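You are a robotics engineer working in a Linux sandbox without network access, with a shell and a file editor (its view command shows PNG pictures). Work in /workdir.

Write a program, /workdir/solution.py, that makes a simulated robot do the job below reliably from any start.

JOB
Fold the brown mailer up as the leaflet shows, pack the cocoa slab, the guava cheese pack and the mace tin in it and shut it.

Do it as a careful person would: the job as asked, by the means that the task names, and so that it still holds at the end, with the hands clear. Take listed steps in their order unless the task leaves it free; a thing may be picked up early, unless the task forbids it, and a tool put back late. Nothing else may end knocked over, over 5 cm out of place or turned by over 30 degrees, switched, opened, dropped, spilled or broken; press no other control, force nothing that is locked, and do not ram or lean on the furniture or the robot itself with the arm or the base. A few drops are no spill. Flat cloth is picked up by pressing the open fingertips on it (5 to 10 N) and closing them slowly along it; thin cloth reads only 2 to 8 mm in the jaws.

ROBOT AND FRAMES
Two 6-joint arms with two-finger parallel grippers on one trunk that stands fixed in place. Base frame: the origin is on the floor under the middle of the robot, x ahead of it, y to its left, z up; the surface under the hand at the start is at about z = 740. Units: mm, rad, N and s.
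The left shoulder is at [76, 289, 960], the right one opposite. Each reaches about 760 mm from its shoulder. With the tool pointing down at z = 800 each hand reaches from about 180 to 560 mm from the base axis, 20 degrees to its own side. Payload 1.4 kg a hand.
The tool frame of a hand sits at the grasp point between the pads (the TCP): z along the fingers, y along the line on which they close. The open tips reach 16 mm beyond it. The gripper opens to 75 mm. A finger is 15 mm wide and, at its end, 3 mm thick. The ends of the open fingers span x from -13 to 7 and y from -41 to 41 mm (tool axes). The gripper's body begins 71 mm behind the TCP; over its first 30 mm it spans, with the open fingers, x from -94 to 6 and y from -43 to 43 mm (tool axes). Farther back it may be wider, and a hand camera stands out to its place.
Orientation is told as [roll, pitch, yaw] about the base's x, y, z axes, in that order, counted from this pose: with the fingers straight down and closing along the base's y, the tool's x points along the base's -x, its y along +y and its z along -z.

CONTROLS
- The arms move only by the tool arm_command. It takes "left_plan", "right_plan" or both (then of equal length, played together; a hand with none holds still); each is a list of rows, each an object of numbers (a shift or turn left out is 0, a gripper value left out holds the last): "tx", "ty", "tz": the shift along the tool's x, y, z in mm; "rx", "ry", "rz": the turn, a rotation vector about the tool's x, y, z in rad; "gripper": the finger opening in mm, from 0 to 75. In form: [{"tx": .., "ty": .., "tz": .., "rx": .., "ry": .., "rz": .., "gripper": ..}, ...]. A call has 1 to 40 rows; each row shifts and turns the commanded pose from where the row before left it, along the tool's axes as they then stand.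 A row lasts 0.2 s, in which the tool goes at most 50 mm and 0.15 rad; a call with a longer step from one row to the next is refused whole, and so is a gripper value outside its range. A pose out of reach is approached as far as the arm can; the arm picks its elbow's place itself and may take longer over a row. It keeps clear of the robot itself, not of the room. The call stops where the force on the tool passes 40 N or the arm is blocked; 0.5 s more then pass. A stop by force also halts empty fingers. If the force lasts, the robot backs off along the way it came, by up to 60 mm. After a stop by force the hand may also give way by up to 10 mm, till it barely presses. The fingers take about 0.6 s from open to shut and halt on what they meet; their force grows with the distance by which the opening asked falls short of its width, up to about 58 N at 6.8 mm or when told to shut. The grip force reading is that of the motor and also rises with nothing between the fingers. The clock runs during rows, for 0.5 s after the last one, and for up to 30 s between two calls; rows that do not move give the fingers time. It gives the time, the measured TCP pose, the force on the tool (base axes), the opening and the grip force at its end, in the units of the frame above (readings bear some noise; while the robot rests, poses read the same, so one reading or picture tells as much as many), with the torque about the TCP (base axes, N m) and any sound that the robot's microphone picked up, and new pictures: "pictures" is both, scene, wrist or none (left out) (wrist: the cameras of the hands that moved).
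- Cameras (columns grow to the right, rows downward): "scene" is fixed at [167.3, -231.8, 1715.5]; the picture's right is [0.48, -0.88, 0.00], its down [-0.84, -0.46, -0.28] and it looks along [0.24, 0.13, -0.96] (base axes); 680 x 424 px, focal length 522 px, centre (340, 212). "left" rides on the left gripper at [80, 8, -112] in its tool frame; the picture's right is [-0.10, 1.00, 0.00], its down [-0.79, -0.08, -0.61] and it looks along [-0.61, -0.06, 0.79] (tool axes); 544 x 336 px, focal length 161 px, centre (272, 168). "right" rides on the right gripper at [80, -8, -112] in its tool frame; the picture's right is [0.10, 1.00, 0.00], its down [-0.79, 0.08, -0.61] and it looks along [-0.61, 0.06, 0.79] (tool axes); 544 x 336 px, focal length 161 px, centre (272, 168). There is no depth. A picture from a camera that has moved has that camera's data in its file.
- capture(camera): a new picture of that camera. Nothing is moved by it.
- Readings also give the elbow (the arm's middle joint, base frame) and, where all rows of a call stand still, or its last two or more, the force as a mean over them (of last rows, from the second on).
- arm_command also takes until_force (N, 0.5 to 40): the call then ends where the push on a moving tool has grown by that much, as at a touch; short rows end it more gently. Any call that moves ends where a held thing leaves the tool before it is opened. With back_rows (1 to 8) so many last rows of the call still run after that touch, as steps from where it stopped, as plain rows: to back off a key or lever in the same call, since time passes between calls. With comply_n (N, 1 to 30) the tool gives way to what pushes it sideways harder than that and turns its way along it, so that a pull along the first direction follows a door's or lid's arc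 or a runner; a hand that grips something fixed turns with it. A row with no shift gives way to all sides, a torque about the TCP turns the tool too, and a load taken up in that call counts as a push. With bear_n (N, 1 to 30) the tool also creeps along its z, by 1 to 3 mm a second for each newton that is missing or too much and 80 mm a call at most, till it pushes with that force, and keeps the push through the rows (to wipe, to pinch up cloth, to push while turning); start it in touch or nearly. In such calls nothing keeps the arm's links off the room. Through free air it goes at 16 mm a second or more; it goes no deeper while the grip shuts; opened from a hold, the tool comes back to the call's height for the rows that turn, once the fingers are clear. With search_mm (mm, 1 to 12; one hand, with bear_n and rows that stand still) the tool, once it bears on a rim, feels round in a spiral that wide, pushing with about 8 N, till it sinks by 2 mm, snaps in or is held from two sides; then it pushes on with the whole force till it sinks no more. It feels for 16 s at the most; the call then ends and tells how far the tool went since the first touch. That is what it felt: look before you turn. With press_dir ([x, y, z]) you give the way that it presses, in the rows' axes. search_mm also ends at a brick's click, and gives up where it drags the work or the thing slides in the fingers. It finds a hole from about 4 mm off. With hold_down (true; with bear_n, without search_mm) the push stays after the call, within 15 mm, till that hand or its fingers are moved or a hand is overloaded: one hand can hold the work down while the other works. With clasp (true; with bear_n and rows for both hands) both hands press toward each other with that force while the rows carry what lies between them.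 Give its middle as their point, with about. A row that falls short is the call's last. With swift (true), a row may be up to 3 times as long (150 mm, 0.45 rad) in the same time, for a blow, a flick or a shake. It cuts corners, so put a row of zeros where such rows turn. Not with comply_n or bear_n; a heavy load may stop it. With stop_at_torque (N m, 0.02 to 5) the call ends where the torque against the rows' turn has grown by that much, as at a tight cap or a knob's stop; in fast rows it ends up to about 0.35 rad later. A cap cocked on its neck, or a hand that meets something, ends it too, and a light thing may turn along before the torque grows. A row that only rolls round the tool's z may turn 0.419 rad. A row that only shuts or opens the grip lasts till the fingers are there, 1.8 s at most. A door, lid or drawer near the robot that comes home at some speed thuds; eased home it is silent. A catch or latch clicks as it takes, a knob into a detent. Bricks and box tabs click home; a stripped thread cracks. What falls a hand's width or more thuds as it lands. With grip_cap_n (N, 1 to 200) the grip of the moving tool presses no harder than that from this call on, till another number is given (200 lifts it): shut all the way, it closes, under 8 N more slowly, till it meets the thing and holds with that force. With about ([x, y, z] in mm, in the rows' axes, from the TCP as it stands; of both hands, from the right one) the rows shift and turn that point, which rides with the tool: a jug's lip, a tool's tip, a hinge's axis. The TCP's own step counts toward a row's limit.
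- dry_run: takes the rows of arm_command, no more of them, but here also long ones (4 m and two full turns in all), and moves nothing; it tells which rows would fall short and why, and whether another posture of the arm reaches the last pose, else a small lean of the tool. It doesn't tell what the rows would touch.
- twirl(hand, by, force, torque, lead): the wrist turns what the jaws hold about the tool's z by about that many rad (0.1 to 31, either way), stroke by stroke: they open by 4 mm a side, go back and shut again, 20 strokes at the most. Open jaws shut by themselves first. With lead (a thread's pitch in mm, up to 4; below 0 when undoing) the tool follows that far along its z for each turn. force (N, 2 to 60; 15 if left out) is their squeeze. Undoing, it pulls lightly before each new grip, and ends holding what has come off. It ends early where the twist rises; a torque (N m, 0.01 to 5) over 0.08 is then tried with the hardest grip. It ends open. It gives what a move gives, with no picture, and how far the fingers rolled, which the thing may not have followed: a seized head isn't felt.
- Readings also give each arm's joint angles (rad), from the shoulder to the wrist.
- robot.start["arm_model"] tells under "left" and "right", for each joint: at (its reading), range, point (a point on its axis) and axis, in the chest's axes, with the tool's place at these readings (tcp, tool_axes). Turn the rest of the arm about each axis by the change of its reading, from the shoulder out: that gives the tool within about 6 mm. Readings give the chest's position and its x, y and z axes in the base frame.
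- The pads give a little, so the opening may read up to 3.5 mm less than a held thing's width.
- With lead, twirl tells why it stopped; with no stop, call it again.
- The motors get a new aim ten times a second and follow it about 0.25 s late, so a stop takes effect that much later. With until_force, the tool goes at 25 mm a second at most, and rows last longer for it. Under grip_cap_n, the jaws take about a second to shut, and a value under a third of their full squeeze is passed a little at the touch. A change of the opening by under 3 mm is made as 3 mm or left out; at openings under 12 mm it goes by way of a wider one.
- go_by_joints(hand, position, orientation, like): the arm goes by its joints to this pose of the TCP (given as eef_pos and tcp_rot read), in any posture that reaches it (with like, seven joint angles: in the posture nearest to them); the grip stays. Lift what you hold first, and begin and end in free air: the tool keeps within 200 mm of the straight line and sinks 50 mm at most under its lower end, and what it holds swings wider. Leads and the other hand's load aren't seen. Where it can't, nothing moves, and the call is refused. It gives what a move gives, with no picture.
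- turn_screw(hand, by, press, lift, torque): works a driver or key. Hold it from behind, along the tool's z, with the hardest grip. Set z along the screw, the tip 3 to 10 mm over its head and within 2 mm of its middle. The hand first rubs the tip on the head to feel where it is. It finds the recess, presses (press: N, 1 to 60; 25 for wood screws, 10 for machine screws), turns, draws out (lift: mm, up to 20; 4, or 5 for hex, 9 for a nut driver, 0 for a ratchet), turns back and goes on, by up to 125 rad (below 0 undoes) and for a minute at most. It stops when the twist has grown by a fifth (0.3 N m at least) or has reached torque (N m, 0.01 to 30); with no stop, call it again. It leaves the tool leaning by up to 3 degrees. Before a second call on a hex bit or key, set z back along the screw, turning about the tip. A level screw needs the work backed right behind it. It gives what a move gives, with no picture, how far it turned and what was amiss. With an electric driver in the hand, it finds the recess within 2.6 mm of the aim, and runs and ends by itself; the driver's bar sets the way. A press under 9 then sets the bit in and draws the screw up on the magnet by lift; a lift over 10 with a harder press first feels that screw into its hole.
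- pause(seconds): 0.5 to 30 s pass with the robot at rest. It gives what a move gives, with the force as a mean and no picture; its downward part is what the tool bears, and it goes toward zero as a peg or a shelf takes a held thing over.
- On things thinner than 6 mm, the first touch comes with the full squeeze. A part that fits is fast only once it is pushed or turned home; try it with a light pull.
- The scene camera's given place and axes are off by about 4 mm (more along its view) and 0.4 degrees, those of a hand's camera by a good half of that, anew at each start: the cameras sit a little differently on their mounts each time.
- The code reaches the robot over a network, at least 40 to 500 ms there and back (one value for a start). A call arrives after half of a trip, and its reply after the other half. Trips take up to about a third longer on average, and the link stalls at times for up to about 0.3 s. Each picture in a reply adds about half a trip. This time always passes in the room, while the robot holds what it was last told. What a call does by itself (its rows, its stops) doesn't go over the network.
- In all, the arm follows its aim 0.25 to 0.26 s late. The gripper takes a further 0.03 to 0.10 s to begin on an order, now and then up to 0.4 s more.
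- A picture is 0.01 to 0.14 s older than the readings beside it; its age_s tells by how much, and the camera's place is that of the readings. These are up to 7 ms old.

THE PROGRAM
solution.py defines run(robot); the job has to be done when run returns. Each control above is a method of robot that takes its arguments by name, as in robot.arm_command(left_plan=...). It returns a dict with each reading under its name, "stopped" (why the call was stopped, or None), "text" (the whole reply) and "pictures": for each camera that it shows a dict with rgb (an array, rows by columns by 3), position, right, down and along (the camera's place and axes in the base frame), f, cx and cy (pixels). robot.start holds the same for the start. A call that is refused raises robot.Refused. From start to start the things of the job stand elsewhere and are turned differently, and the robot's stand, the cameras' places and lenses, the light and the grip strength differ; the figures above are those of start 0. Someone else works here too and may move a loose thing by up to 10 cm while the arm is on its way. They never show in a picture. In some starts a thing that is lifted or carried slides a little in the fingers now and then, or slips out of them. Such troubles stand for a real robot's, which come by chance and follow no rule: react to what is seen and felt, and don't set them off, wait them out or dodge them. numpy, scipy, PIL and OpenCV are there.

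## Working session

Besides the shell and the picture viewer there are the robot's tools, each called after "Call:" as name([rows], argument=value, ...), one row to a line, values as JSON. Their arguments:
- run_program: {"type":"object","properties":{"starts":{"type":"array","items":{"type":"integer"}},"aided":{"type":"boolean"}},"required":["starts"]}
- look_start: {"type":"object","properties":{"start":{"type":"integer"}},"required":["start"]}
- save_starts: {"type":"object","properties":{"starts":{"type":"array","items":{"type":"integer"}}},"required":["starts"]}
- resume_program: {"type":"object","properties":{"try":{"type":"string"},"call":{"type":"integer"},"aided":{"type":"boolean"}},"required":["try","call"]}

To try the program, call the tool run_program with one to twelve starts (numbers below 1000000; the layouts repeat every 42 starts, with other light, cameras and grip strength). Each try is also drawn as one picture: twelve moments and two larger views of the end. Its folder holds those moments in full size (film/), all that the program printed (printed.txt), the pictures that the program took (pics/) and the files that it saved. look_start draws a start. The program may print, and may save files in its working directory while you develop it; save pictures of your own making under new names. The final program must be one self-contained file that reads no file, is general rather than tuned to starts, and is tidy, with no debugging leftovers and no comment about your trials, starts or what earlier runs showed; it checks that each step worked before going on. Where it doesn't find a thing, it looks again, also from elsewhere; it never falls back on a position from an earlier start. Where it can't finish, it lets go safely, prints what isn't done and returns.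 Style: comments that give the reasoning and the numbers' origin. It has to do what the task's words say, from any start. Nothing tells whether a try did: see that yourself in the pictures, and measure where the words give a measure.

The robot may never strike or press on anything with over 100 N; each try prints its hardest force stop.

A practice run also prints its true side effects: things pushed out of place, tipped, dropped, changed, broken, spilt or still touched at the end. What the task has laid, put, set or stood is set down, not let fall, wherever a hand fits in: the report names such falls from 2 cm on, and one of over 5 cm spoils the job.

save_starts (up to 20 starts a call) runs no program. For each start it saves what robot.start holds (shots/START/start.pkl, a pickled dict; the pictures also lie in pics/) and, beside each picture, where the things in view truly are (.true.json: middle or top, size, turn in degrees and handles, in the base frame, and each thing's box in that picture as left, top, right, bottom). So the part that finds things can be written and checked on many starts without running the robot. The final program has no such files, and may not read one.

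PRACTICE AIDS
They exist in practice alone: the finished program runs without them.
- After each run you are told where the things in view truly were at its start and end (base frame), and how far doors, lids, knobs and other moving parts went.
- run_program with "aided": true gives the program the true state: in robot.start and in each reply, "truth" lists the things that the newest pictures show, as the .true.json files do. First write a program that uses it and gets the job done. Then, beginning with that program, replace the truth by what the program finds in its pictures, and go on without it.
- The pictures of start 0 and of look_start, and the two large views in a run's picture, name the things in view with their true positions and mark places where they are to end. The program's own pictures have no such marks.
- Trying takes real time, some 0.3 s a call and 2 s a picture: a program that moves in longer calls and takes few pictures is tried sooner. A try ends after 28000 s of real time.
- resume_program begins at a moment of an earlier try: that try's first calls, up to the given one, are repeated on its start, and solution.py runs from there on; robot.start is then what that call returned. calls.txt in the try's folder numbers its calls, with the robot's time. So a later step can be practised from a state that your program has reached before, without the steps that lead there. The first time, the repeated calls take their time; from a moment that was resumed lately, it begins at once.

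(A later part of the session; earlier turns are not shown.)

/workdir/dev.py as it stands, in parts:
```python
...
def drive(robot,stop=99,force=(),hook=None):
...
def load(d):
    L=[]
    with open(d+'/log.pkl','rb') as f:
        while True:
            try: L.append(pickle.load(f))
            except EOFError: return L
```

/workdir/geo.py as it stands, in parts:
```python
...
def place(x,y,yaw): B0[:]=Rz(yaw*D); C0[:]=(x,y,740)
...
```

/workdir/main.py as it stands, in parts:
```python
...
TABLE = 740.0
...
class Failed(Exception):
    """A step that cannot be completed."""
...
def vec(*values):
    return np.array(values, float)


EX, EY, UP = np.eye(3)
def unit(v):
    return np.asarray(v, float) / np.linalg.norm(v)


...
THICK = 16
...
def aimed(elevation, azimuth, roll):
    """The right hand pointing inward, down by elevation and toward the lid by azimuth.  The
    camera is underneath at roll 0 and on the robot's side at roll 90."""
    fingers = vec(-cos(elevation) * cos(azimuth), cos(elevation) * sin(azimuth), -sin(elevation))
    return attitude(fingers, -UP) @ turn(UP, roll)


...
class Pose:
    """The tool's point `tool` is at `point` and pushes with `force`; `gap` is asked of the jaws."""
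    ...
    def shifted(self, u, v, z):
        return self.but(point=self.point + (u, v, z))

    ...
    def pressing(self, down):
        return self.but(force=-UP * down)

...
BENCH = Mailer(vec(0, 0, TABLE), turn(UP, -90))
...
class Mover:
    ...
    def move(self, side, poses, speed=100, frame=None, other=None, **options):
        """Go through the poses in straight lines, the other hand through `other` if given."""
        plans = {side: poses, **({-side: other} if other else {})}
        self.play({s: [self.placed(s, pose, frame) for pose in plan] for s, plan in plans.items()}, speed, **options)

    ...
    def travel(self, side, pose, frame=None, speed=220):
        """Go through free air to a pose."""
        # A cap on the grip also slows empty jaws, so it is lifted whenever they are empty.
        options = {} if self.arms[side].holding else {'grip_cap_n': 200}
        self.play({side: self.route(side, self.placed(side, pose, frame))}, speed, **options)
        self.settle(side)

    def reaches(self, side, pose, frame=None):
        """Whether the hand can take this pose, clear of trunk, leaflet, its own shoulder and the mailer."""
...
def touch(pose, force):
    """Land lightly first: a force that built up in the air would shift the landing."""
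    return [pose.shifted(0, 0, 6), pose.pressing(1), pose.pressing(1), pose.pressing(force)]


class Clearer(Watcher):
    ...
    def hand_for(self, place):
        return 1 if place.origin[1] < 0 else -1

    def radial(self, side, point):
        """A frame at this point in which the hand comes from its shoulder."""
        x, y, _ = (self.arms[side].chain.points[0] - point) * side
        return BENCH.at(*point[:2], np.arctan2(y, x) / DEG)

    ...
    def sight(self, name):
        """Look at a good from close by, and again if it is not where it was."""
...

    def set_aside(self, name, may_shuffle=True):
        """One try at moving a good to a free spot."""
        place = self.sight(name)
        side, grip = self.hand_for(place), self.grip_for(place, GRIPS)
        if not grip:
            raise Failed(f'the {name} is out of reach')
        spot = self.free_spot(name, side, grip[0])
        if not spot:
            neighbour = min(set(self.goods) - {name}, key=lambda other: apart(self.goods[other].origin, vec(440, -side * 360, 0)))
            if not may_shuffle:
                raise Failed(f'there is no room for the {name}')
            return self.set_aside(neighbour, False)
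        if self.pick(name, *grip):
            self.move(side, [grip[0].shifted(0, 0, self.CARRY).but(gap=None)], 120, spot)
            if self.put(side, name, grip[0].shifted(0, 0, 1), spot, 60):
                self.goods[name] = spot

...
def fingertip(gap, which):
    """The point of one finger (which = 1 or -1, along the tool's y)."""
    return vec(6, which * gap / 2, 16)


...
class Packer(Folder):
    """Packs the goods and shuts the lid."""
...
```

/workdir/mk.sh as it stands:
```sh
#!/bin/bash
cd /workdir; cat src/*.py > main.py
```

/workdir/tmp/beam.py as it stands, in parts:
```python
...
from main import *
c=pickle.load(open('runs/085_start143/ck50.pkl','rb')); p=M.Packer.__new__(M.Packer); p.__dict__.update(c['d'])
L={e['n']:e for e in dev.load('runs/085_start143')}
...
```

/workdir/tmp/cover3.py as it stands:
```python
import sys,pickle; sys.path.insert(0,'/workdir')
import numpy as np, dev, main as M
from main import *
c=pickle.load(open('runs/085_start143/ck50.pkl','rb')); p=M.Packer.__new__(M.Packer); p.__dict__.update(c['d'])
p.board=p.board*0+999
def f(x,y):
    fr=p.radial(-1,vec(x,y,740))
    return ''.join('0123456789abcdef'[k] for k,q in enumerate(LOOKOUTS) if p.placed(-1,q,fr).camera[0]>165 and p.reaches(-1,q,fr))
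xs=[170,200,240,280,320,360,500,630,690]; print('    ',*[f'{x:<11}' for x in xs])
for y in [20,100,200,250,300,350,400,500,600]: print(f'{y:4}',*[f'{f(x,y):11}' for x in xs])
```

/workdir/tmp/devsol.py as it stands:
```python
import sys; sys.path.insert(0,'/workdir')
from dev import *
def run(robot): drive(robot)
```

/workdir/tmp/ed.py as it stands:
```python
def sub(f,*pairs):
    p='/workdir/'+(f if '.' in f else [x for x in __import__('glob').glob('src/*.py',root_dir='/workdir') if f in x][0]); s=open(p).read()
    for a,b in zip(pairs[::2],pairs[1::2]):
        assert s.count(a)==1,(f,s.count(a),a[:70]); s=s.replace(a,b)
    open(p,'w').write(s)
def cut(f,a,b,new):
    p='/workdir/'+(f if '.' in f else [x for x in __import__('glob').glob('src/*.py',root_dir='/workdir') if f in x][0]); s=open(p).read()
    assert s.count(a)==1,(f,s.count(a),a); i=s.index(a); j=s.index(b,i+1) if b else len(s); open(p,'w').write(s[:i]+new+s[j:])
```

```bash
cd /workdir && sed -i '277,279d' src/70_table.py && ./mk.sh && sed -n 268,282p src/70_table.py && sed -i "s/p.placed(-1,q,fr).camera\[0\]>165/sees_past_trunk(p.placed(-1,q,fr),fr.origin-48*EX)/" tmp/cover3.py && python tmp/cover3.py; cat src/90_close.py
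```

```text
            side = self.hand_for(blank)
            tips = {side: tips[side].but(point=vec(0, 0, CARD))}
            self.aside(-side)
        hover()
        stayed = self.find_flat()
        if apart(self.mailer.middle, blank.middle) > 12:
            return
        if not stayed:
            hover()
        force, lead = 7 / len(tips), dict.fromkeys(tips, np.zeros(3))
        go(frames[0], lambda side: touch(tips[side], force))
        self.play({side: [self.placed(side, tips[side].pressing(force), f) for f in frames[1:]] for side in tips}, 60)
        for _ in range(2):  # the soft arms lag by a centimetre or two
            for side in tips:
                lead[side] = lead[side] + (tips[side].point - self.where(side, frame=frames[-1]).point) * (1, 1, 0)
     170         200         240         280         320         360         500         630         690        
  20 379         379         3679        02356789    02356789    023456789   0145        0145        14         
 100 379         379         3679        236789      0236789     023456789   01234567    0145        0145       
 200 7           379         36789       236789      236789      02346789    0123456789  0145        0145       
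 250 7           79          236789      236789      236789      2346789     0123456789  0145        0145       
 300             67          236789      236789      236789      236789      0123456789  0145        0145       
 350 6           68          236789      236789      236789      2346789     0123456789  0145        0145       
 400 6           268         26789       236789      236789      02346789    0123456789  0145        0145       
 500 268         268         2678        236789      02346789    023456789   01234567    0145        0145       
 600 268         2468        24678       023456789   023456789   0123456789  0145        0145        14         
# ---------------------------------------------------------------- packing and shutting

LID_CREASE = BACK_CREASE + UP * WALL
WING_ATTITUDES = [(-30, 34, -5, 80), (0, 30, 0, 80), (40, 27, 5, 80), (70, 25, 15, 80), (100, 25, 30, 80),
                  (130, 25, 42, 65), (175, 25, 48, 45)]


def behind_wing(angle, force=0):
    """Closed fingers on the outside of a wing of the upright lid, which gives forward a little."""
    along, onward = vec(cos(angle), -sin(angle), 0), vec(-sin(angle), -cos(angle), 0)
    crease = vec(WING_U, FLOOR_V + np.interp(angle, [0, 30, 70, 120], [0, -7, -6, 0]), 108)
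    return Pose(crease + along * np.interp(angle, [30, 70], [44, 41]) - 5 * onward, scheduled(WING_ATTITUDES, angle),
                0, force=onward * force)


def lid_and_flap(lid, flap):
    """The flap's crease, and along the lid and along the flap, with the lid this far from upright."""
    along_lid, along_flap = risen(EY, 90 + lid)[0], risen(EY, 90 + lid + flap)[0]
    return LID_CREASE + LID * along_lid, along_lid, along_flap


def flap_pinch(lid, flap, gap=0):
    crease, _, along = lid_and_flap(lid, flap)
    return Pose(crease + 28 * along + 25 * EX, attitude(-EX * cos(58) - along * sin(58), EX - along), gap)


def cup(lid, flap, gap=44, down=3):
    """Open jaws over the corner of lid and flap; the front finger curls the flap under."""
    crease, _, along = lid_and_flap(lid, flap)
    point = crease + along * np.interp(lid, [0, 9, 56], [47, 43, 40]) + np.cross(along, EX) * CARD / 2 + 15 * EX
    axes = turn(EY, np.interp(lid, [0, 56], [32, 15])) @ straddle(np.interp(lid, [0, 9, 20, 38, 56], [15, 2, 7, 8, 22]))
    return Pose(point, axes, gap, fingertip(gap, 1), -UP * down)


def on_lid(lid, back, tilt, gap, down):
    """The rear fingertip on the lid, this far back from its front edge."""
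    crease, along, _ = lid_and_flap(lid, 0)
    return Pose(crease - along * back + np.cross(along, EX) * CARD / 2 + 15 * EX, turn(EY, 15) @ straddle(tilt),
                gap, fingertip(gap, -1), -UP * down)


class Packer(Folder):
    """Packs the goods and shuts the lid."""

    def __init__(self, robot):
        super().__init__(robot)
        self.packed = []

    def put_in(self, name):
        """One try at laying a good on the stack in the middle of the box."""
        place = self.sight(name)
        side, grip = self.hand_for(place), self.grip_for(place, [PACKING_GRIP])
        if not grip:
            return self.set_aside(name)
        self.travel(-side, FROM_AFAR)
        if not self.pick(name, *grip):
            return
        level = PACKING_GRIP.shifted(0, 0, CARD + THICK * len(self.packed) + 3).but(gap=None)
        pose = level.turned(EX, 10, UP * RIM)  # leaning, so that the wrist clears the flap
        # Low as far as the box, then up beside it and in over the rim, in front of the wing.
        self.move(side, [level.but(point=vec(220, -12, 26))], 120)
        self.look(-side)
        self.arms[side].frame = self.mailer
        if not self.has(side, name):
            return self.let_go(side)
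        try:
            self.move(side, [pose.but(point=vec(u, v, z)) for u, v, z in
                             [(175, -12, 28), (160, -12, 88), (27, -6, 88), (-3, 0, 82)]], 120)
            laid = self.put(side, name, pose, None, 90 - pose.point[2])
        except Mishap:
            laid = False
            self.let_go(side)
        self.move(side, [pose.but(point=vec(240, -20, 130))], 150)
        if laid or not self.lies_beside(side, name):
            self.packed.append(name)
            del self.goods[name]

    def lies_beside(self, side, name):
        """A good that slips out near the rim lands either in the box or close beside it."""
        for lookout in FROM_AFAR, FROM_ABOVE.shifted(120, 0, 0):
            self.travel(side, lookout.but(gap=70))
            misfit, place = find_good(self.view(side, self.snap(side)), name)
            if misfit < 8 and apart(place.origin, self.mailer.origin + self.mailer.axes[:, 0] * 220 * side) < 135:
                self.goods[name] = place
                return True
        return False

    def pack(self, name):
        self.insist(f'the {name} could not be packed', partial(self.put_in, name), lambda: None,
                    lambda: name in self.packed, 7)

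    def lean(self):
        return self.angle('back') + self.angle('lid') - 90

    def push_wing(self, side):
        name = sided('wing', side)
        self.stand_by(side)
        self.hold(-side, HIGH_PINCH, 8)
        start = min(self.angle(name), 70) - 35
        self.approach(side, behind_wing(start).shifted(70, 0, 5))
        self.move(side, [behind_wing(start)], 120)
        self.sweep(side, behind_wing, (start, 0), (start + 50, 1.2), (100, 2), (150, 2.5), (178, 4))
        self.wait(1)
        self.sweep(side, behind_wing, (178, 2), (70, 0))
        self.move(side, [behind_wing(70).shifted(70, -10, 20)], 120)
        self.expect({name: 95})

    def measure_wing(self, side):
        self.release(-side)
        self.stand_by(-side)
        self.look(side, facing(vec(40, 30, 110), aimed(60, 60, 40), 150),
                  anywhere('lid', -15, 30), anywhere(sided('wing', side), -10, 130))

    def fold_wing(self, side):
        self.insist('a wing would not stay in', partial(self.push_wing, side), partial(self.measure_wing, side),
                    lambda: self.angle(sided('wing', side)) > 84)

    def measure_lid(self, side):
        self.look(side, facing(vec(40, 0, 110), aimed(30, 0, 90), 170),
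                  anywhere('lid', -15, 100), anywhere('flap', -10, 130))

    def bend_flap(self, side):
        """A flap that is still straight would tip the lid instead of folding, so it is bent in the jaws."""
        self.stand_by(-side)
        self.approach(side, flap_pinch(self.lean(), self.angle('flap'), 40).backed(50))
        self.move(side, [flap_pinch(self.lean(), self.angle('flap'), 40)], 80)
        self.shut_on(side, [flap_pinch(self.lean(), self.angle('flap'))] * 7, CARD, 15)
        self.move(side, [flap_pinch(0, flap) for flap in np.linspace(self.angle('flap'), 78, 9)[1:]], 80)
        self.wait(12)
        opened = flap_pinch(0, 45, 30)
        self.move(side, [flap_pinch(0, flap) for flap in (65, 55, 45)] + [opened] * 3 + [opened.backed(60)], 80)

    def tuck(self, side):
        """Curl the flap to 116 degrees and bring the lid down with it until the flap's edge is
        behind the front wall; then the rear finger takes over and presses the lid home."""
        self.travel(-side, FROM_AFAR)
        lid, flap = max(self.lean(), 0), self.angle('flap')
        self.approach(side, cup(lid, flap - 8, 70, 0).shifted(90, -10, 25))
        self.move(side, [cup(lid, flap - 8, 70, 0).shifted(0, -8, 12)], 120)
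        # The jaws stay wide until the rear finger has passed down behind the lid.
        stages = [(0, 38, 70, 0), (3, 50, 70, 1), (6, 62, 70, 2), (8, 75, 70, 2.5), (9, 90, 70, 3), (9, 100, 70, 3),
                  (9, 101, 58, 3), (10, 103, 48, 3), (13, 110, 45, 3), (17, 116, 44, 3)]
        poses = [cup(max(lid, l), f, gap, down) for l, f, gap, down in stages if f > flap - 5]
        poses += [cup(l, 116) for l in (22, 28, 34, 40, 45, 50) if l > lid]
        poses += [on_lid(*stage) for stage in [(53, 44, 20, 45, 3), (58, 46, 18, 45, 3), (63, 47, 16, 45, 3),
                                               (67, 48, 14, 45, 3), (71, 48, 12, 52, 3), (74, 46, 10, 62, 3),
                                               (78, 45, 8, 75, 4), (83, 44, 5, 75, 5), (88, 43, 2, 75, 7), (90, 43, 2, 75, 12)]]
        self.follow(side, poses)
        self.wait(10)
        here = self.where(side)
        self.move(side, [here, here.shifted(30, 0, 90)], 80)
        self.wait(3)

    def shut(self):
        measure = partial(self.measure_lid, 1)
        self.insist('the flap would not bend', partial(self.bend_flap, 1), measure, lambda: self.angle('flap') > 25)
        self.insist('the lid would not stay shut', partial(self.tuck, 1), measure, lambda: self.lean() > 84)

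    def hands_clear(self):
        for side in HAND:
            if self.arms[side].holding:
                self.let_go(side)
        for side in HAND:
            self.aside(side)

    def steps(self):
        return [('finding the things', self.take_stock),
                ('clearing the table', self.clear_table),
                ('laying the blank out', self.lay_out),
                ('the front wall', self.raise_front),
                ('the back wall', self.raise_back),
                ('setting the box square', lambda: self.square_up(-self.lead_side)),
                ('the first side', lambda: self.fold_side(self.lead_side)),
                ('the second side', lambda: self.fold_side(-self.lead_side)),
                *[(f'packing the {name}', partial(self.pack, name)) for name in GOODS],
                *[(f'the {HAND[side]} wing', partial(self.fold_wing, side)) for side in HAND],
                ('shutting the lid', self.shut)]
```

```bash
cd /workdir && cat > tmp/seq.py <<'E'
import sys
for r in sys.argv[1:]:
    L=[l.split() for l in open(f'runs/{r}/calls.txt')]
    t=0; out=[]
    for l in L:
        d=float(l[1])-t; t=float(l[1]); n=int(l[0])
        out.append((f'[{n}]' if n%50==0 else '')+('c' if l[3]=='capture' else f'P{d:.0f} ' if l[3]=='pause' else str(min(9,round(d))))+(''.join(l[4:])))
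    print(r,''.join(out))
E
python tmp/seq.py 084_start131 085_start131 084_start143; ls runs/084_start131/pics | head -5; ls runs/084_start131/pics | wc -l
```

```text
084_start131 22cc44cc22cc44cc22cc33c4c4c4c4c3c5c22c4c4c4c4c3c5[50]c6c4c2722223c5c2c2412222c2c24122233c22112c22c23112[100]c32c23112c32c33112c32c23112c22c22112c22c22112c23c4[150]c4c4c4c3c5c22c4c4c4c4c3c5c24c1c321324c24c1c2211P3 34[200]c32c42c25P26 31324c14c2513c2222446P7 4232c34c43c29P21 4232[250]c34c24212c22c25P16 322c22c26P16 322c12c24c3c222c1223c3c2[300]323222221226c4335c2425c26P16 322c12c25P16 322c22c1223c32[350]422322222221235c433c513c2414c32324c12c2414c32224c4[400]3c2414c422224c2522c16P2 32322c14c2522c16P2 32322c32c24[450]4P13 45c34c211111111111111111111111111P11 3P4 6c32
085_start131 22cc44cc22cc44cc22cc33c4c4c4c4c3c5c22c4c4c4c4c3c5[50]c6c3c2411223c4c2412122c2c24122233c22112c22c23112c3[100]2c23112c32c23112c32c23112c22c22112c22c22112c23c4c4[150]c4c4c3c5c22c4c4c4c4c3c5c24c1c32224c14c1c222234c14c[200]1c2221P3 34c32c42c25P26 31324c14c2513c2322446P7 4232c34c4[250]3c29P21 4232c34c25212c22c25P16 322c12c26P16 322c12c24c3c222[300]c1223c3c222322222221226c4335c2425c26P16 322c12c25P16 322[350]c22c1223c32422322222222132212222225c433c53c2414c42[400]224c12c2414c32224c43c2414c322334c2522c26P2 32322c24c[450]2522c16P2 32332c32c244P13 45c34c21111111111121111111111[500]1111P11 3P4 6c32ccc
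084_start143 11cc44cc22cc44cc22cc32c4c4c4c4c3c5c22c4c4c4c4c3c5[50]c5c4c2412132c5c24151224c23112c22c23112c32c23112c32[100]c23112c22c22112c21c22112c11c21112c23c4c4c4c4c3c5c2[150]3c4c4c4c4c3c5c23c1c211334c14c1c2111P3 34c14c1c2121P3 3[200]4c32c42c25P26 31324c13c25112c2222446P6 4232c34c43c29P20 42[250]32c34c25112c22c25P16 311c12c26P16 322c12c24c3c212c1223c3[300]c222312121221235c4335c2415c26P16 312c12c25P16 311c22c123[350]221c2c2412c1223c3232231212211212221222225c4381c33c[400]2414c42224c11c2414c32223c41c2413c322234c2512c16P2 31[450]322c24c2512c16P2 31322c32c244P13 35c34c2111111111111111[500]11111111111P11 3P4 6c22
000_left.json
000_left.png
000_right.json
000_right.png
000_scene.json
234
```

```bash
cd /workdir && sed -n 50,66p runs/084_start131/calls.txt | tr '\n' ';'; echo; ls runs/084_start131/pics/*.png | sed -n 24,32p | xargs -n1 basename | tr '\n' ' '; echo; cut -c1-220 runs/085_start131/dev.txt | sed -n 3,22p; python - <<'E'
import glob,cv2,numpy as np
ims=[]
for r in '084_start131','084_start143':
    f=sorted(glob.glob(f'/workdir/runs/{r}/pics/*.png'))[26:32]
    for x in f:
        im=cv2.imread(x); cv2.putText(im,r[-3:]+x.split('/')[-1],(5,18),0,.6,(0,255,255),2); ims.append(im)
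cv2.imwrite('/workdir/tmp/o.png',cv2.resize(np.vstack([np.hstack(ims[i:i+3]) for i in range(0,12,3)]),None,fx=.8,fy=.8))
E
```

```text
50 87.8 s capture;51 93.5 s arm_command;52 93.7 s capture;53 97.2 s arm_command;54 97.4 s capture;55 99.2 s arm_command;56 106.3 s arm_command;57 107.9 s arm_command;58 109.6 s arm_command;59 111.1 s arm_command;60 113.4 s arm_command;61 116.3 s arm_command;62 116.5 s capture;63 121.4 s arm_command;64 121.5 s capture;65 124.0 s arm_command;66 124.2 s capture;
055_left.png 058_left.png 060_left.png 063_left.png 066_left.png 068_left.png 079_left.png 082_left.png 084_left.png 
@50 87s STEP clearing the table
@50 87s try 1: the cocoa slab stays in the way
  58 105s set_aside  STOP row 1 (left hand): the held thing left the tool; the commanded pose is  l[-209  310   29]g25.5
  58 MISHAP stopped in row 1 (left hand): the held thing left the tool; 
@60 110s try 2: the cocoa slab stays in the way
  66 123s set_aside/pick cocoa=(251,337,748,-5,0) l[-200  316    4]g44.8
  67 124s set_aside/pick cocoa=(250,337,771,-5,0) l[-199  317   27]g44.8
  68 126s set_aside cocoa=(365,354,773,10,0) l[-285  238   28]g44.8
  69 127s set_aside/put cocoa=(367,354,750,10,0) l[-287  237    6]g44.8
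  70 129s set_aside/put cocoa=(367,354,748,10,0) l[-284  240   62]g53.9
@70 129s try 1: the mace tin stays in the way
  77 140s set_aside/pick mace =(479,-197,767,33,1) r[ -70 -201   24]g43.8
  78 143s set_aside mace =(355,-359,770,-11,1) r[-280 -208   27]g43.8
  79 144s set_aside/put mace =(356,-360,748,-11,1) r[-279 -209    6]g43.8
@80 146s STEP laying the blank out
@80 146s try 1: the blank could not be dragged into place
  85 158s drag at=(419,-22,741,50,0) r[-53 -80   3]g0.0 l[-112   53    3]g0.0
  86 159s drag at=(434,-24,741,49,0) r[-42 -96   2]g0.0 l[-121   35    3]g0.0
  87 160s drag at=(436,-25,741,49,0) r[-40 -96   2]g0.0 l[-122   33    2]g0.0
@89 162s try 2: the blank could not be dragged into place
```

View /workdir/tmp/o.png

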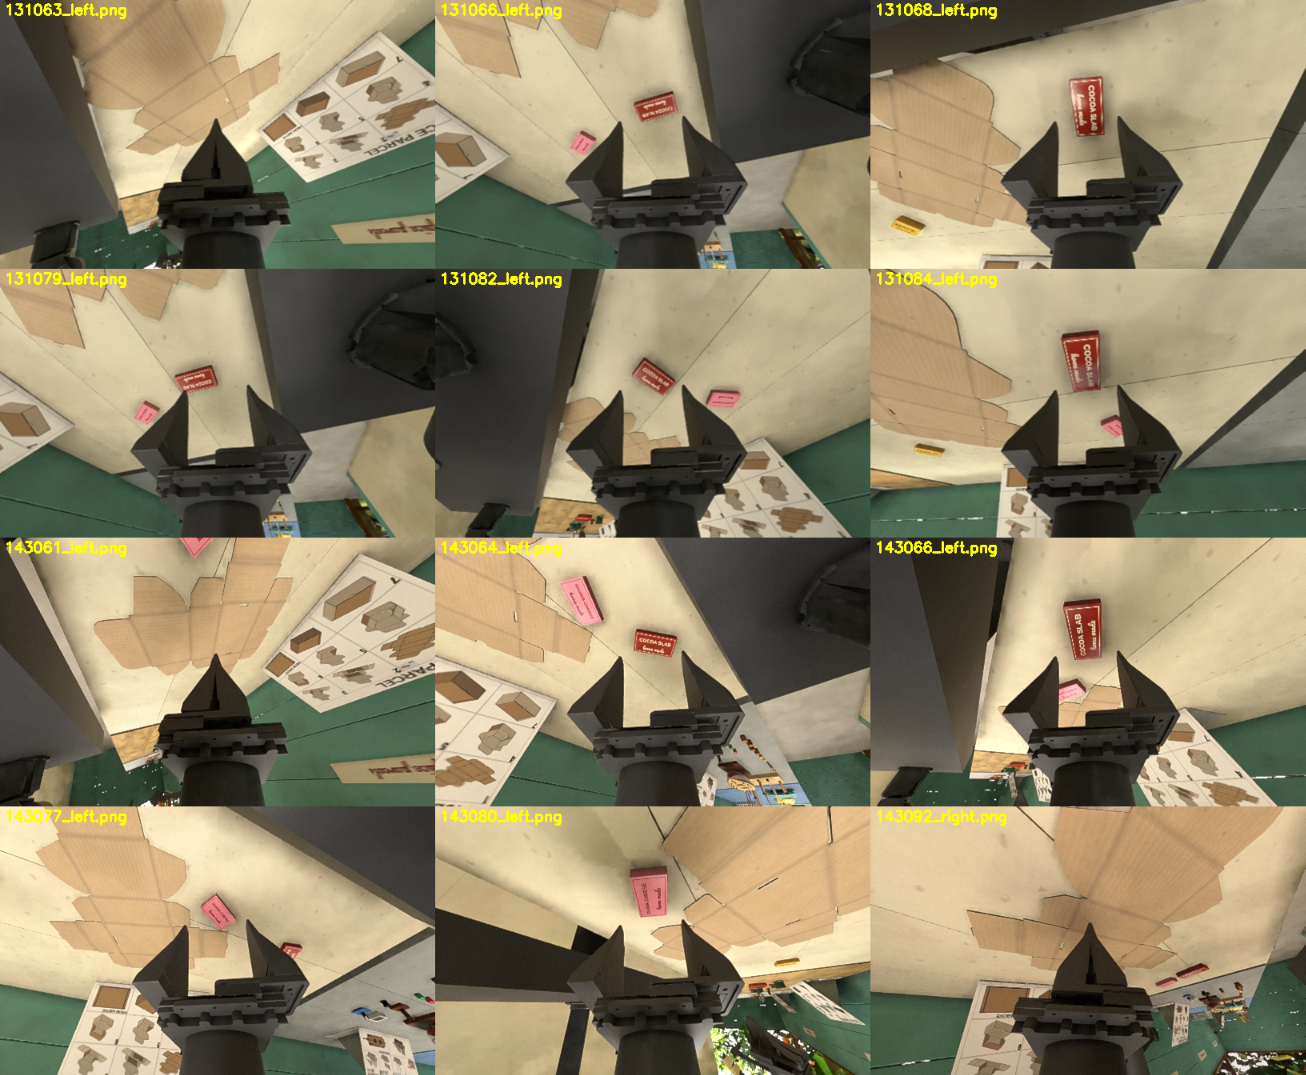

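```bash
cd /workdir && cat > solution.py <<'E'
def run(robot): print(robot.start.get('stopped'), robot.start['left_finger_gap'], robot.start['left_force'], robot.start['left_eef_pos'], robot.start['right_force'])
E
```

```text
(no output)
```

Call:
resume_program(try="084_start131", call=56, aided=true)

```text
start 131: the program ran to its end; ended at 106 s after 0 calls; force stops 0; side effects: gift cocoa is still touched; picture: runs/086_start131/film.png
truly, at the start (base frame, mm): brown mailer middle [371.0, -16.0, 741.0], turned 51.0 degrees; cocoa slab middle [250.0, 339.0, 748.0], turned -5.0 degrees; brown mailer inside top [368.0, -13.0, 743.0], turned 51.0 degrees; guava cheese pack middle [475.0, 362.0, 748.0], turned -154.0 degrees; mace tin middle [483.0, -195.0, 748.0], turned 32.0 degrees; brown mailer left back ear middle [242.0, -43.0, 741.0], turned to 0.0 degrees (shut 90.0, open 0.0); brown mailer left outer wall middle [298.0, -106.0, 741.0], turned to -0.0 degrees (shut 90.0, open 0.0); brown mailer left wall top middle [275.0, -134.0, 741.0], turned to -0.0 degrees (shut 90.0, open 0.0); brown mailer back wall middle [305.0, 37.0, 741.0], turned to -0.0 degrees (shut 90.0, open 0.0); brown mailer left inner wall middle [253.0, -161.0, 741.0], turned to -0.0 degrees (shut 90.0, open 0.0); brown mailer left lid wing middle [181.0, 15.0, 741.0], turned to 0.0 degrees (shut 90.0, open 0.0); brown mailer left front ear middle [370.0, -147.0, 741.0], turned to -0.0 degrees (shut 90.0, open 0.0); brown mailer lid middle [241.0, 89.0, 741.0], turned to -0.0 degrees (shut 90.0, open 0.0); brown mailer right lid wing middle [302.0, 163.0, 741.0], turned to 0.0 degrees (shut 90.0, open 0.0); brown mailer front wall middle [436.0, -68.0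, 741.0], turned to 0.0 degrees (shut 90.0, open 0.0); brown mailer right back ear middle [371.0, 116.0, 741.0], turned to 0.0 degrees (shut 90.0, open 0.0)
truly, at the end (base frame, mm): brown mailer middle [371.0, -16.0, 741.0], turned 51.0 degrees; cocoa slab middle [298.0, 325.0, 748.0], turned -6.0 degrees; brown mailer inside top [368.0, -13.0, 743.0], turned 51.0 degrees; guava cheese pack middle [475.0, 362.0, 748.0], turned -154.0 degrees; mace tin middle [483.0, -195.0, 748.0], turned 32.0 degrees; brown mailer right lid wing middle [302.0, 163.0, 741.0], turned to 0.0 degrees (shut 90.0, open 0.0); brown mailer tuck flap middle [180.0, 139.0, 741.0], turned to -0.0 degrees (shut 90.0, open 0.0); brown mailer left front ear middle [370.0, -147.0, 741.0], turned to -0.0 degrees (shut 90.0, open 0.0); brown mailer lid middle [241.0, 89.0, 741.0], turned to -0.0 degrees (shut 90.0, open 0.0); brown mailer right back ear middle [371.0, 116.0, 741.0], turned to 0.0 degrees (shut 90.0, open 0.0); brown mailer left inner wall middle [253.0, -161.0, 741.0], turned to -0.0 degrees (shut 90.0, open 0.0); brown mailer left wall top middle [275.0, -134.0, 741.0], turned to -0.0 degrees (shut 90.0, open 0.0); brown mailer left outer wall middle [298.0, -106.0, 741.0], turned to -0.0 degrees (shut 90.0, open 0.0); brown mailer back wall middle [305.0, 37.0, 741.0], turned to -0.0 degrees (shut 90.0, open 0.0); brown mailer front wall middle [436.0, -68.0, 741.0], turned to 0.0 degrees (shut 90.0, open 0.0); brown mailer right inner wall middle [488.0, 129.0, 741.0], turned to -0.0 degrees (shut 90.0, open 0.0)
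truly, parts that move: brown mailer left back ear turns from 90 (shut) to 0 (open) degrees: 0 at the start, 0 to 0 on the way, 0 at the end; brown mailer left outer wall turns from 90 (shut) to 0 (open) degrees: -0 at the start, -0 to -0 on the way, -0 at the end; brown mailer left wall top turns from 90 (shut) to 0 (open) degrees: -0 at the start, -0 to -0 on the way, -0 at the end; brown mailer back wall turns from 90 (shut) to 0 (open) degrees: -0 at the start, -0 to -0 on the way, -0 at the end; brown mailer left inner wall turns from 90 (shut) to 0 (open) degrees: -0 at the start, -0 to -0 on the way, -0 at the end; brown mailer left lid wing turns from 90 (shut) to 0 (open) degrees: 0 at the start, 0 to 0 on the way, 0 at the end; brown mailer left front ear turns from 90 (shut) to 0 (open) degrees: -0 at the start, -0 to -0 on the way, -0 at the end; brown mailer lid turns from 90 (shut) to 0 (open) degrees: -0 at the start, -0 to -0 on the way, -0 at the end
None 41.3 [0.6, -0.3, 7.5] [253.3, 332.3, 769.3] [-1.9, 0.7, 0.1]
```

```bash
cd /workdir && python - <<'E'
import sys; sys.path.insert(0,'tmp')
from ed import *
sub('70', '''    def set_aside(self, name, may_shuffle=True):''', '''    def draw_in(self, name):
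        """Slide a good that no grip reaches toward the middle of the reach, under a light fingertip."""
        side, origin = self.hand_for(self.goods[name]), self.goods[name].origin
        start = self.radial(side, origin)
        end = replace(start, origin=origin + 70 * unit(vec(420, -330 * side, TABLE) - origin))
        for angles in (55, 0, 0), (40, 0, 90), (88, 0, 100), (88, 0, -100), (75, 90, 0), (75, -90, 0):
            tip = Pose(UP * THICK, aimed(*angles), 0)
            if all(self.reaches(side, tip.shifted(0, 0, lift), frame) for lift in (0, 40) for frame in (start, end)):
                self.travel(side, tip.shifted(0, 0, 40), start)
                self.move(side, touch(tip, 3), 60, start)
                self.move(side, [tip.pressing(3), tip, tip.shifted(0, 0, 40)], 60, end)
                self.goods[name] = replace(self.goods[name], origin=end.origin)
                return self.sight(name)
        raise Failed(f'the {name} is out of reach')

    def set_aside(self, name, may_shuffle=True):''', '''        if not grip:
            raise Failed(f'the {name} is out of reach')
''','''        if not grip:
            return self.draw_in(name)
''')
E
./mk.sh; cat > tmp/cover4.py <<'E'
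import sys,pickle; sys.path.insert(0,'/workdir')
import numpy as np, dev, main as M
from main import *
c=pickle.load(open('runs/085_start143/ck50.pkl','rb')); p=M.Packer.__new__(M.Packer); p.__dict__.update(c['d'])
p.board=p.board*0+999
def f(x,y):
    side=-1; origin=vec(x,y,740); start=p.radial(side,origin); end = replace(start, origin=origin + 70 * unit(vec(420, -330 * side, TABLE) - origin))
    return ''.join(str(k) for k,a in enumerate([(55, 0, 0), (40, 0, 90), (88, 0, 100), (88, 0, -100), (75, 90, 0), (75, -90, 0)]) if all(p.reaches(side, Pose(UP * THICK, aimed(*a), 0).shifted(0, 0, lift), frame) for lift in (0, 40) for frame in (start, end)))
xs=[150,165,180,200,630,660,690,720,750]; print('    ',*[f'{x:<7}' for x in xs])
for y in [20,100,200,300,400,500,600]: print(f'{y:4}',*[f'{f(x,y):7}' for x in xs])
E
python tmp/cover4.py; cat > solution.py <<'E'
import sys; sys.path.insert(0,'/workdir')
from dev import *
def run(robot): drive(robot,stop=3)
E
```

```text
     150     165     180     200     630     660     690     720     750    
  20                                 01      1       1       1              
 100                                 01      01      1       1       1      
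 200                                 01      01      1       1       1      
 300                                 01      01      01      1       1      
 400                                 01      01      1       1       1      
 500                                 01      01      1       1       1      
 600                                 1       1       1                      
```

Call:
resume_program(try="085_start143", call=54, aided=true)

```text
start 143: the program ran to its end; ended at 291 s after 125 calls; force stops 0; side effects: none; picture: runs/087_start143/film.png
truly, at the start (base frame, mm): brown mailer middle [465.0, -12.0, 741.0], turned 110.0 degrees; cocoa slab middle [260.0, 277.0, 748.0], turned 129.0 degrees; brown mailer inside top [461.0, -14.0, 743.0], turned 110.0 degrees; guava cheese pack middle [307.0, 136.0, 748.0], turned 61.0 degrees; mace tin middle [533.0, -421.0, 748.0], turned -3.0 degrees; brown mailer lid middle [308.0, -68.0, 741.0], turned to -0.0 degrees (shut 90.0, open 0.0); brown mailer left lid wing middle [341.0, -158.0, 741.0], turned to 0.0 degrees (shut 90.0, open 0.0); brown mailer tuck flap middle [234.0, -95.0, 741.0], turned to -0.0 degrees (shut 90.0, open 0.0); brown mailer back wall middle [386.0, -41.0, 741.0], turned to -0.0 degrees (shut 90.0, open 0.0); brown mailer left back ear middle [422.0, -137.0, 741.0], turned to 0.0 degrees (shut 90.0, open 0.0); brown mailer right lid wing middle [277.0, 22.0, 741.0], turned to 0.0 degrees (shut 90.0, open 0.0); brown mailer right back ear middle [353.0, 57.0, 741.0], turned to 0.0 degrees (shut 90.0, open 0.0); brown mailer left outer wall middle [504.0, -122.0, 741.0], turned to -0.0 degrees (shut 90.0, open 0.0); brown mailer right wall top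 middle [414.0, 131.0, 741.0], turned to -0.0 degrees (shut 90.0, open 0.0); brown mailer right inner wall middle [403.0, 164.0, 741.0], turned to -0.0 degrees (shut 90.0, open 0.0); brown mailer right outer wall middle [426.0, 97.0, 741.0], turned to -0.0 degrees (shut 90.0, open 0.0)
truly, at the end (base frame, mm): brown mailer middle [373.0, -20.0, 742.0], turned -112.0 degrees; cocoa slab middle [360.0, 353.0, 748.0], turned -169.0 degrees; brown mailer inside top [377.0, -21.0, 743.0], turned -112.0 degrees; guava cheese pack middle [459.0, 391.0, 748.0], turned -166.0 degrees; mace tin middle [533.0, -421.0, 748.0], turned -3.0 degrees; brown mailer front wall middle [295.0, 11.0, 742.0], turned to 0.0 degrees (shut 90.0, open 0.0); brown mailer left front ear middle [335.0, 106.0, 742.0], turned to 0.0 degrees (shut 90.0, open 0.0); brown mailer left outer wall middle [416.0, 88.0, 742.0], turned to -0.0 degrees (shut 90.0, open 0.0); brown mailer right front ear middle [258.0, -84.0, 742.0], turned to 0.0 degrees (shut 90.0, open 0.0); brown mailer left wall top middle [430.0, 121.0, 742.0], turned to 0.0 degrees (shut 90.0, open 0.0); brown mailer right inner wall middle [304.0, -193.0, 742.0], turned to -0.0 degrees (shut 90.0, open 0.0); brown mailer back wall middle [451.0, -51.0, 742.0], turned to -0.0 degrees (shut 90.0, open 0.0); brown mailer right outer wall middle [330.0, -128.0, 742.0], turned to 0.0 degrees (shut 90.0, open 0.0); brown mailer left back ear middle [488.0, 44.0, 742.0], turned to 0.0 degrees (shut 90.0, open 0.0); brown mailer left inner wall middle [443.0, 153.0, 742.0], turned to 0.0 degrees (shut 90.0, open 0.0); brown mailer right wall top middle [317.0, -161.0, 742.0], turned to 0.0 degrees (shut 90.0, open 0.0)
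truly, parts that move: brown mailer lid turns from 90 (shut) to 0 (open) degrees: -0 at the start, -0 to -0 on the way, 0 at the end; brown mailer left lid wing turns from 90 (shut) to 0 (open) degrees: 0 at the start, 0 to 0.1 on the way, 0.1 at the end; brown mailer tuck flap turns from 90 (shut) to 0 (open) degrees: -0 at the start, -0 to -0 on the way, 0 at the end; brown mailer back wall turns from 90 (shut) to 0 (open) degrees: -0 at the start, -0 to -0 on the way, -0 at the end; brown mailer left back ear turns from 90 (shut) to 0 (open) degrees: 0 at the start, 0 to 0 on the way, 0 at the end; brown mailer right lid wing turns from 90 (shut) to 0 (open) degrees: 0 at the start, 0 to 0.1 on the way, 0.1 at the end; brown mailer right back ear turns from 90 (shut) to 0 (open) degrees: 0 at the start, 0 to 0.1 on the way, -0 at the end; brown mailer left outer wall turns from 90 (shut) to 0 (open) degrees: -0 at the start, -0 to -0 on the way, -0 at the end
   57 set_aside/sight/travel CLIP left  row 9: would meet the robot's body; short by 1.0 mm and 0.087 rad)
   58 sight/travel/settle CLIP left  row 3: would meet the robot's body; short by 2.0 mm and 0.122 rad)
   63 set_aside/pick/travel CLIP left  row 11: would meet the robot's body; short by 5.0 mm and 0.087 rad)
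1@54[0,1,1] 2@81[7] n=179 290s real 214s
```

Call:
resume_program(try="085_start24", call=82, aided=true)

```text
start 24: the program ran to its end; ended at 245 s after 70 calls; force stops 0; side effects: none; picture: runs/088_start24/film.png
truly, at the start (base frame, mm): brown mailer middle [461.0, 53.0, 741.0], turned -164.0 degrees; cocoa slab middle [394.0, 343.0, 748.0], turned -166.0 degrees; brown mailer inside top [462.0, 49.0, 743.0], turned -164.0 degrees; guava cheese pack middle [367.0, 231.0, 748.0], turned -40.0 degrees; mace tin middle [391.0, -247.0, 748.0], turned -155.0 degrees; brown mailer right inner wall middle [281.0, 1.0, 741.0], turned to -0.0 degrees (shut 90.0, open 0.0); brown mailer right wall top middle [315.0, 10.0, 741.0], turned to -0.0 degrees (shut 90.0, open 0.0); brown mailer right outer wall middle [349.0, 20.0, 741.0], turned to -0.0 degrees (shut 90.0, open 0.0); brown mailer right back ear middle [385.0, -55.0, 741.0], turned to 0.0 degrees (shut 90.0, open 0.0); brown mailer right lid wing middle [415.0, -133.0, 741.0], turned to 0.0 degrees (shut 90.0, open 0.0); brown mailer right front ear middle [339.0, 103.0, 741.0], turned to -0.0 degrees (shut 90.0, open 0.0); brown mailer back wall middle [484.0, -28.0, 741.0], turned to -0.0 degrees (shut 90.0, open 0.0); brown mailer front wall middle [438.0, 133.0, 741.0], turned to 0.0 degrees (shut 90.0, open 0.0); brown mailer lid middle [507.0, -107.0, 741.0], turned to -0.0 degrees (shut 90.0, open 0.0); brown mailer tuck flap middle [529.0, -183.0, 741.0], turned to -0.0 degrees (shut 90.0, open 0.0); brown mailer left front ear middle [536.0, 161.0, 741.0], turned to -0.0 degrees (shut 90.0, open 0.0)
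truly, at the end (base frame, mm): brown mailer middle [375.0, 25.0, 742.0], turned -72.0 degrees; cocoa slab middle [352.0, 362.0, 748.0], turned -168.0 degrees; brown mailer inside top [379.0, 27.0, 743.0], turned -72.0 degrees; guava cheese pack middle [455.0, 402.0, 748.0], turned 14.0 degrees; mace tin middle [362.0, -352.0, 748.0], turned 169.0 degrees; brown mailer left outer wall middle [339.0, 136.0, 742.0], turned to 0.0 degrees (shut 90.0, open 0.0); brown mailer left front ear middle [264.0, 97.0, 742.0], turned to 0.0 degrees (shut 90.0, open 0.0); brown mailer left wall top middle [327.0, 170.0, 742.0], turned to 0.1 degrees (shut 90.0, open 0.0); brown mailer left inner wall middle [317.0, 203.0, 742.0], turned to 0.0 degrees (shut 90.0, open 0.0); brown mailer front wall middle [295.0, -1.0, 742.0], turned to 0.0 degrees (shut 90.0, open 0.0); brown mailer left back ear middle [421.0, 149.0, 742.0], turned to 0.0 degrees (shut 90.0, open 0.0); brown mailer back wall middle [455.0, 52.0, 742.0], turned to -0.0 degrees (shut 90.0, open 0.0); brown mailer right inner wall middle [433.0, -152.0, 742.0], turned to 0.0 degrees (shut 90.0, open 0.0); brown mailer left lid wing middle [503.0, 168.0, 742.0], turned to 0.0 degrees (shut 90.0, open 0.0); brown mailer right front ear middle [328.0, -98.0, 742.0], turned to 0.0 degrees (shut 90.0, open 0.0); brown mailer right wall top middle [422.0, -119.0, 742.0], turned to 0.1 degrees (shut 90.0, open 0.0)
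truly, parts that move: brown mailer right inner wall turns from 90 (shut) to 0 (open) degrees: -0 at the start, -0 to -0 on the way, 0 at the end; brown mailer right wall top turns from 90 (shut) to 0 (open) degrees: -0 at the start, -0 to 0.1 on the way, 0.1 at the end; brown mailer right outer wall turns from 90 (shut) to 0 (open) degrees: -0 at the start, -0 to -0 on the way, -0 at the end; brown mailer right back ear turns from 90 (shut) to 0 (open) degrees: 0 at the start, 0 to 0.1 on the way, 0 at the end; brown mailer right lid wing turns from 90 (shut) to 0 (open) degrees: 0 at the start, 0 to 0 on the way, 0 at the end; brown mailer right front ear turns from 90 (shut) to 0 (open) degrees: -0 at the start, -0 to -0 on the way, 0 at the end; brown mailer back wall turns from 90 (shut) to 0 (open) degrees: -0 at the start, -0 to -0 on the way, -0 at the end; brown mailer front wall turns from 90 (shut) to 0 (open) degrees: 0 at the start, 0 to 0 on the way, 0 at the end
2@82[4] n=152 244s real 113s
```

```bash
cd /workdir && cat > tmp/cover4.py <<'E'
import sys,pickle; sys.path.insert(0,'/workdir')
import numpy as np, dev, main as M
from main import *
c=pickle.load(open('runs/085_start143/ck50.pkl','rb')); p=M.Packer.__new__(M.Packer); p.__dict__.update(c['d'])
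p.board=p.board*0+999
A=[(45,90,0),(45,90,90),(45,70,90),(70,-90,90),(70,-90,-90),(60,-90,90),(60,-90,-90),(78,-90,90),(78,-90,-90),(55,-30,0),(55,-150,0),(55,-30,60),(55,-30,-60)]
def f(x,y):
    side=-1; origin=vec(x,y,740); start=replace(BENCH,origin=origin); end = replace(start, origin=origin + 70 * unit(vec(420, -330 * side, TABLE) - origin))
    return ''.join('0123456789abcdef'[k] for k,a in enumerate(A) if all(p.reaches(side, Pose(UP * THICK, aimed(*a), 0).shifted(0, 0, lift), frame) for lift in (0, 40) for frame in (start, end)))
xs=[150,165,180,200,630,660,690,720,750]; print('    ',*[f'{x:<10}' for x in xs])
for y in [20,100,200,300,400,500,600]: print(f'{y:4}',*[f'{f(x,y):10}' for x in xs])
E
python tmp/cover4.py
```

```text
     150        165        180        200        630        660        690        720        750       
  20                       5          357        012        012        12                              
 100                       5          35         012        012        012        12                   
 200                       56         34568      012        012        012        012        1         
 300                       56         34568      012        012        012        012        1         
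 400                       56         34568      012        012        012        01         1         
 500            6          46         4568       012        01         01                              
 600            6          46         468        01                                                    
```

```bash
cd /workdir && python - <<'E'
import sys; sys.path.insert(0,'tmp')
from ed import *
cut('70', '''        side, origin = self.hand_for(self.goods[name]), self.goods[name].origin''','''            tip = Pose(UP * THICK''','''        place = self.goods[name]
        side = self.hand_for(place)
        way = unit(vec(420, -330 * side, TABLE) - place.origin)
        start, end = (replace(BENCH, origin=place.origin + way * distance) for distance in (12, 82))
        for angles in (45, 90, 90), (60, -90, 90), (60, -90, -90):
''')
sub('70',"replace(self.goods[name], origin=end.origin)\n                return self.sight(name)","replace(place, origin=place.origin + way * 60)\n                self.sight(name)\n                return")
E
./mk.sh; cat > solution.py <<'E'
import sys; sys.path.insert(0,'/workdir')
from dev import *
def hook(p):
    for name in 'mace tin','cocoa slab':
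        p.sight(name); p.draw_in(name); print(name,p.goods[name].origin)
def run(robot): drive(robot,stop=2,hook=hook)
E
```

```text
(no output)
```

Call:
resume_program(try="085_start143", call=54, aided=true)

```text
start 143: the program ran to its end; ended at 169 s after 43 calls; force stops 0; side effects: none; picture: runs/089_start143/film.png
truly, at the start (base frame, mm): brown mailer middle [465.0, -12.0, 741.0], turned 110.0 degrees; cocoa slab middle [260.0, 277.0, 748.0], turned 129.0 degrees; brown mailer inside top [461.0, -14.0, 743.0], turned 110.0 degrees; guava cheese pack middle [307.0, 136.0, 748.0], turned 61.0 degrees; mace tin middle [533.0, -421.0, 748.0], turned -3.0 degrees; brown mailer lid middle [308.0, -68.0, 741.0], turned to -0.0 degrees (shut 90.0, open 0.0); brown mailer left lid wing middle [341.0, -158.0, 741.0], turned to 0.0 degrees (shut 90.0, open 0.0); brown mailer tuck flap middle [234.0, -95.0, 741.0], turned to -0.0 degrees (shut 90.0, open 0.0); brown mailer back wall middle [386.0, -41.0, 741.0], turned to -0.0 degrees (shut 90.0, open 0.0); brown mailer left back ear middle [422.0, -137.0, 741.0], turned to 0.0 degrees (shut 90.0, open 0.0); brown mailer right lid wing middle [277.0, 22.0, 741.0], turned to 0.0 degrees (shut 90.0, open 0.0); brown mailer right back ear middle [353.0, 57.0, 741.0], turned to 0.0 degrees (shut 90.0, open 0.0); brown mailer left outer wall middle [504.0, -122.0, 741.0], turned to -0.0 degrees (shut 90.0, open 0.0); brown mailer right wall top middle [414.0, 131.0, 741.0], turned to -0.0 degrees (shut 90.0, open 0.0); brown mailer right inner wall middle [403.0, 164.0, 741.0], turned to -0.0 degrees (shut 90.0, open 0.0); brown mailer right outer wall middle [426.0, 97.0, 741.0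], turned to -0.0 degrees (shut 90.0, open 0.0)
truly, at the end (base frame, mm): brown mailer middle [465.0, -12.0, 741.0], turned 110.0 degrees; cocoa slab middle [360.0, 355.0, 748.0], turned -169.0 degrees; brown mailer inside top [461.0, -14.0, 743.0], turned 110.0 degrees; guava cheese pack middle [453.0, 393.0, 748.0], turned -166.0 degrees; mace tin middle [480.0, -385.0, 748.0], turned -4.0 degrees; brown mailer right inner wall middle [403.0, 164.0, 741.0], turned to -0.0 degrees (shut 90.0, open 0.0); brown mailer left lid wing middle [341.0, -158.0, 741.0], turned to 0.0 degrees (shut 90.0, open 0.0); brown mailer left inner wall middle [528.0, -188.0, 741.0], turned to -0.0 degrees (shut 90.0, open 0.0); brown mailer left back ear middle [422.0, -137.0, 741.0], turned to 0.0 degrees (shut 90.0, open 0.0); brown mailer right wall top middle [414.0, 131.0, 741.0], turned to -0.0 degrees (shut 90.0, open 0.0); brown mailer left wall top middle [516.0, -156.0, 741.0], turned to -0.0 degrees (shut 90.0, open 0.0); brown mailer right front ear middle [509.0, 112.0, 741.0], turned to -0.0 degrees (shut 90.0, open 0.0); brown mailer left outer wall middle [504.0, -122.0, 741.0], turned to -0.0 degrees (shut 90.0, open 0.0); brown mailer right outer wall middle [426.0, 97.0, 741.0], turned to -0.0 degrees (shut 90.0, open 0.0); brown mailer lid middle [308.0, -68.0, 741.0], turned to -0.0 degrees (shut 90.0, open 0.0); brown mailer tuck flap middle [234.0, -95.0, 741.0], turned to -0.0 degrees (shut 90.0, open 0.0)
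truly, parts that move: brown mailer lid turns from 90 (shut) to 0 (open) degrees: -0 at the start, -0 to -0 on the way, -0 at the end; brown mailer left lid wing turns from 90 (shut) to 0 (open) degrees: 0 at the start, 0 to 0 on the way, 0 at the end; brown mailer tuck flap turns from 90 (shut) to 0 (open) degrees: -0 at the start, -0 to -0 on the way, -0 at the end; brown mailer back wall turns from 90 (shut) to 0 (open) degrees: -0 at the start, -0 to -0 on the way, -0 at the end; brown mailer left back ear turns from 90 (shut) to 0 (open) degrees: 0 at the start, 0 to 0 on the way, 0 at the end; brown mailer right lid wing turns from 90 (shut) to 0 (open) degrees: 0 at the start, 0 to 0 on the way, 0 at the end; brown mailer right back ear turns from 90 (shut) to 0 (open) degrees: 0 at the start, 0 to 0 on the way, 0 at the end; brown mailer left outer wall turns from 90 (shut) to 0 (open) degrees: -0 at the start, -0 to -0 on the way, -0 at the end
mace tin [ 485.  -381.9  740. ]
   64 travel CLIP left  row 9: would meet the robot's body; short by 2.0 mm and 0.087 rad)
   65 travel/settle CLIP left  row 3: would meet the robot's body; short by 2.0 mm and 0.122 rad)
cocoa slab [255.7 243.4 740. ]
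1@74[0,1,1] n=97 169s real 62s
```

```bash
cd /workdir && cut -c1-170 runs/089_start143/dev.txt | head -30
```

```text
  54 90s  at=(465,-12,741,110,0) cocoa=(229,240,748,128,0) guava=(307,136,748,61,0) mace =(533,-421,748,-3,0)
  55 92s travel cocoa=(200,208,748,129,0) r[-359  145  111]g70.6
  59 100s  mace =(480,-385,748,-4,0) r[-342  122   54]g0.0
  64 110s travel  CLIP left  row 9: would meet the robot's body; short by 2.0 mm and 0.087 rad) l[-322  168  127]g70.6
  65 111s travel/settle  CLIP left  row 3: would meet the robot's body; short by 2.0 mm and 0.122 rad) l[-325  164  127]g70.6
  72 124s  cocoa=(253,237,748,129,0) l[-312   98   54]g0.0
@74 128s STEP clearing the table
@74 128s try 1: the cocoa slab stays in the way
  81 140s set_aside/pick cocoa=(252,238,771,129,0) l[-308  117   24]g44.9
  82 143s set_aside cocoa=(359,355,772,-169,0) l[-384  -23   26]g44.9
  83 144s set_aside/put cocoa=(360,355,751,-169,0) l[-385  -25    4]g44.9
  84 146s set_aside/put cocoa=(360,355,748,-169,0) l[-385  -22   60]g53.8
@84 146s try 1: the guava cheese pack stays in the way
  90 160s set_aside/pick guava=(305,137,748,61,0) l[-193  104    2]g41.7
  91 161s set_aside/pick guava=(303,138,769,61,0) l[-195  105   24]g41.7
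  92 165s set_aside guava=(451,391,770,-166,1) l[-389 -125   25]g41.7
  93 167s set_aside/put guava=(453,393,749,-166,0) l[-389 -127    4]g41.7
@94 169s END
FINAL {'F': 0, 'B': 0, 'lid': 0, 'flap': 0, 'fe+': 0, 'be+': 0, 'o+': 0, 't+': 0, 'i+': 0, 'w+': 0, 'fe-': 0, 'be-': 0, 'o-': 0, 't-': 0, 'i-': 0, 'w-': 0, 'at': (465, -1
```

```bash
cd /workdir && cp tmp/devsol.py solution.py && cp main.py tmp/main_090.py
```

```text
(no output)
```

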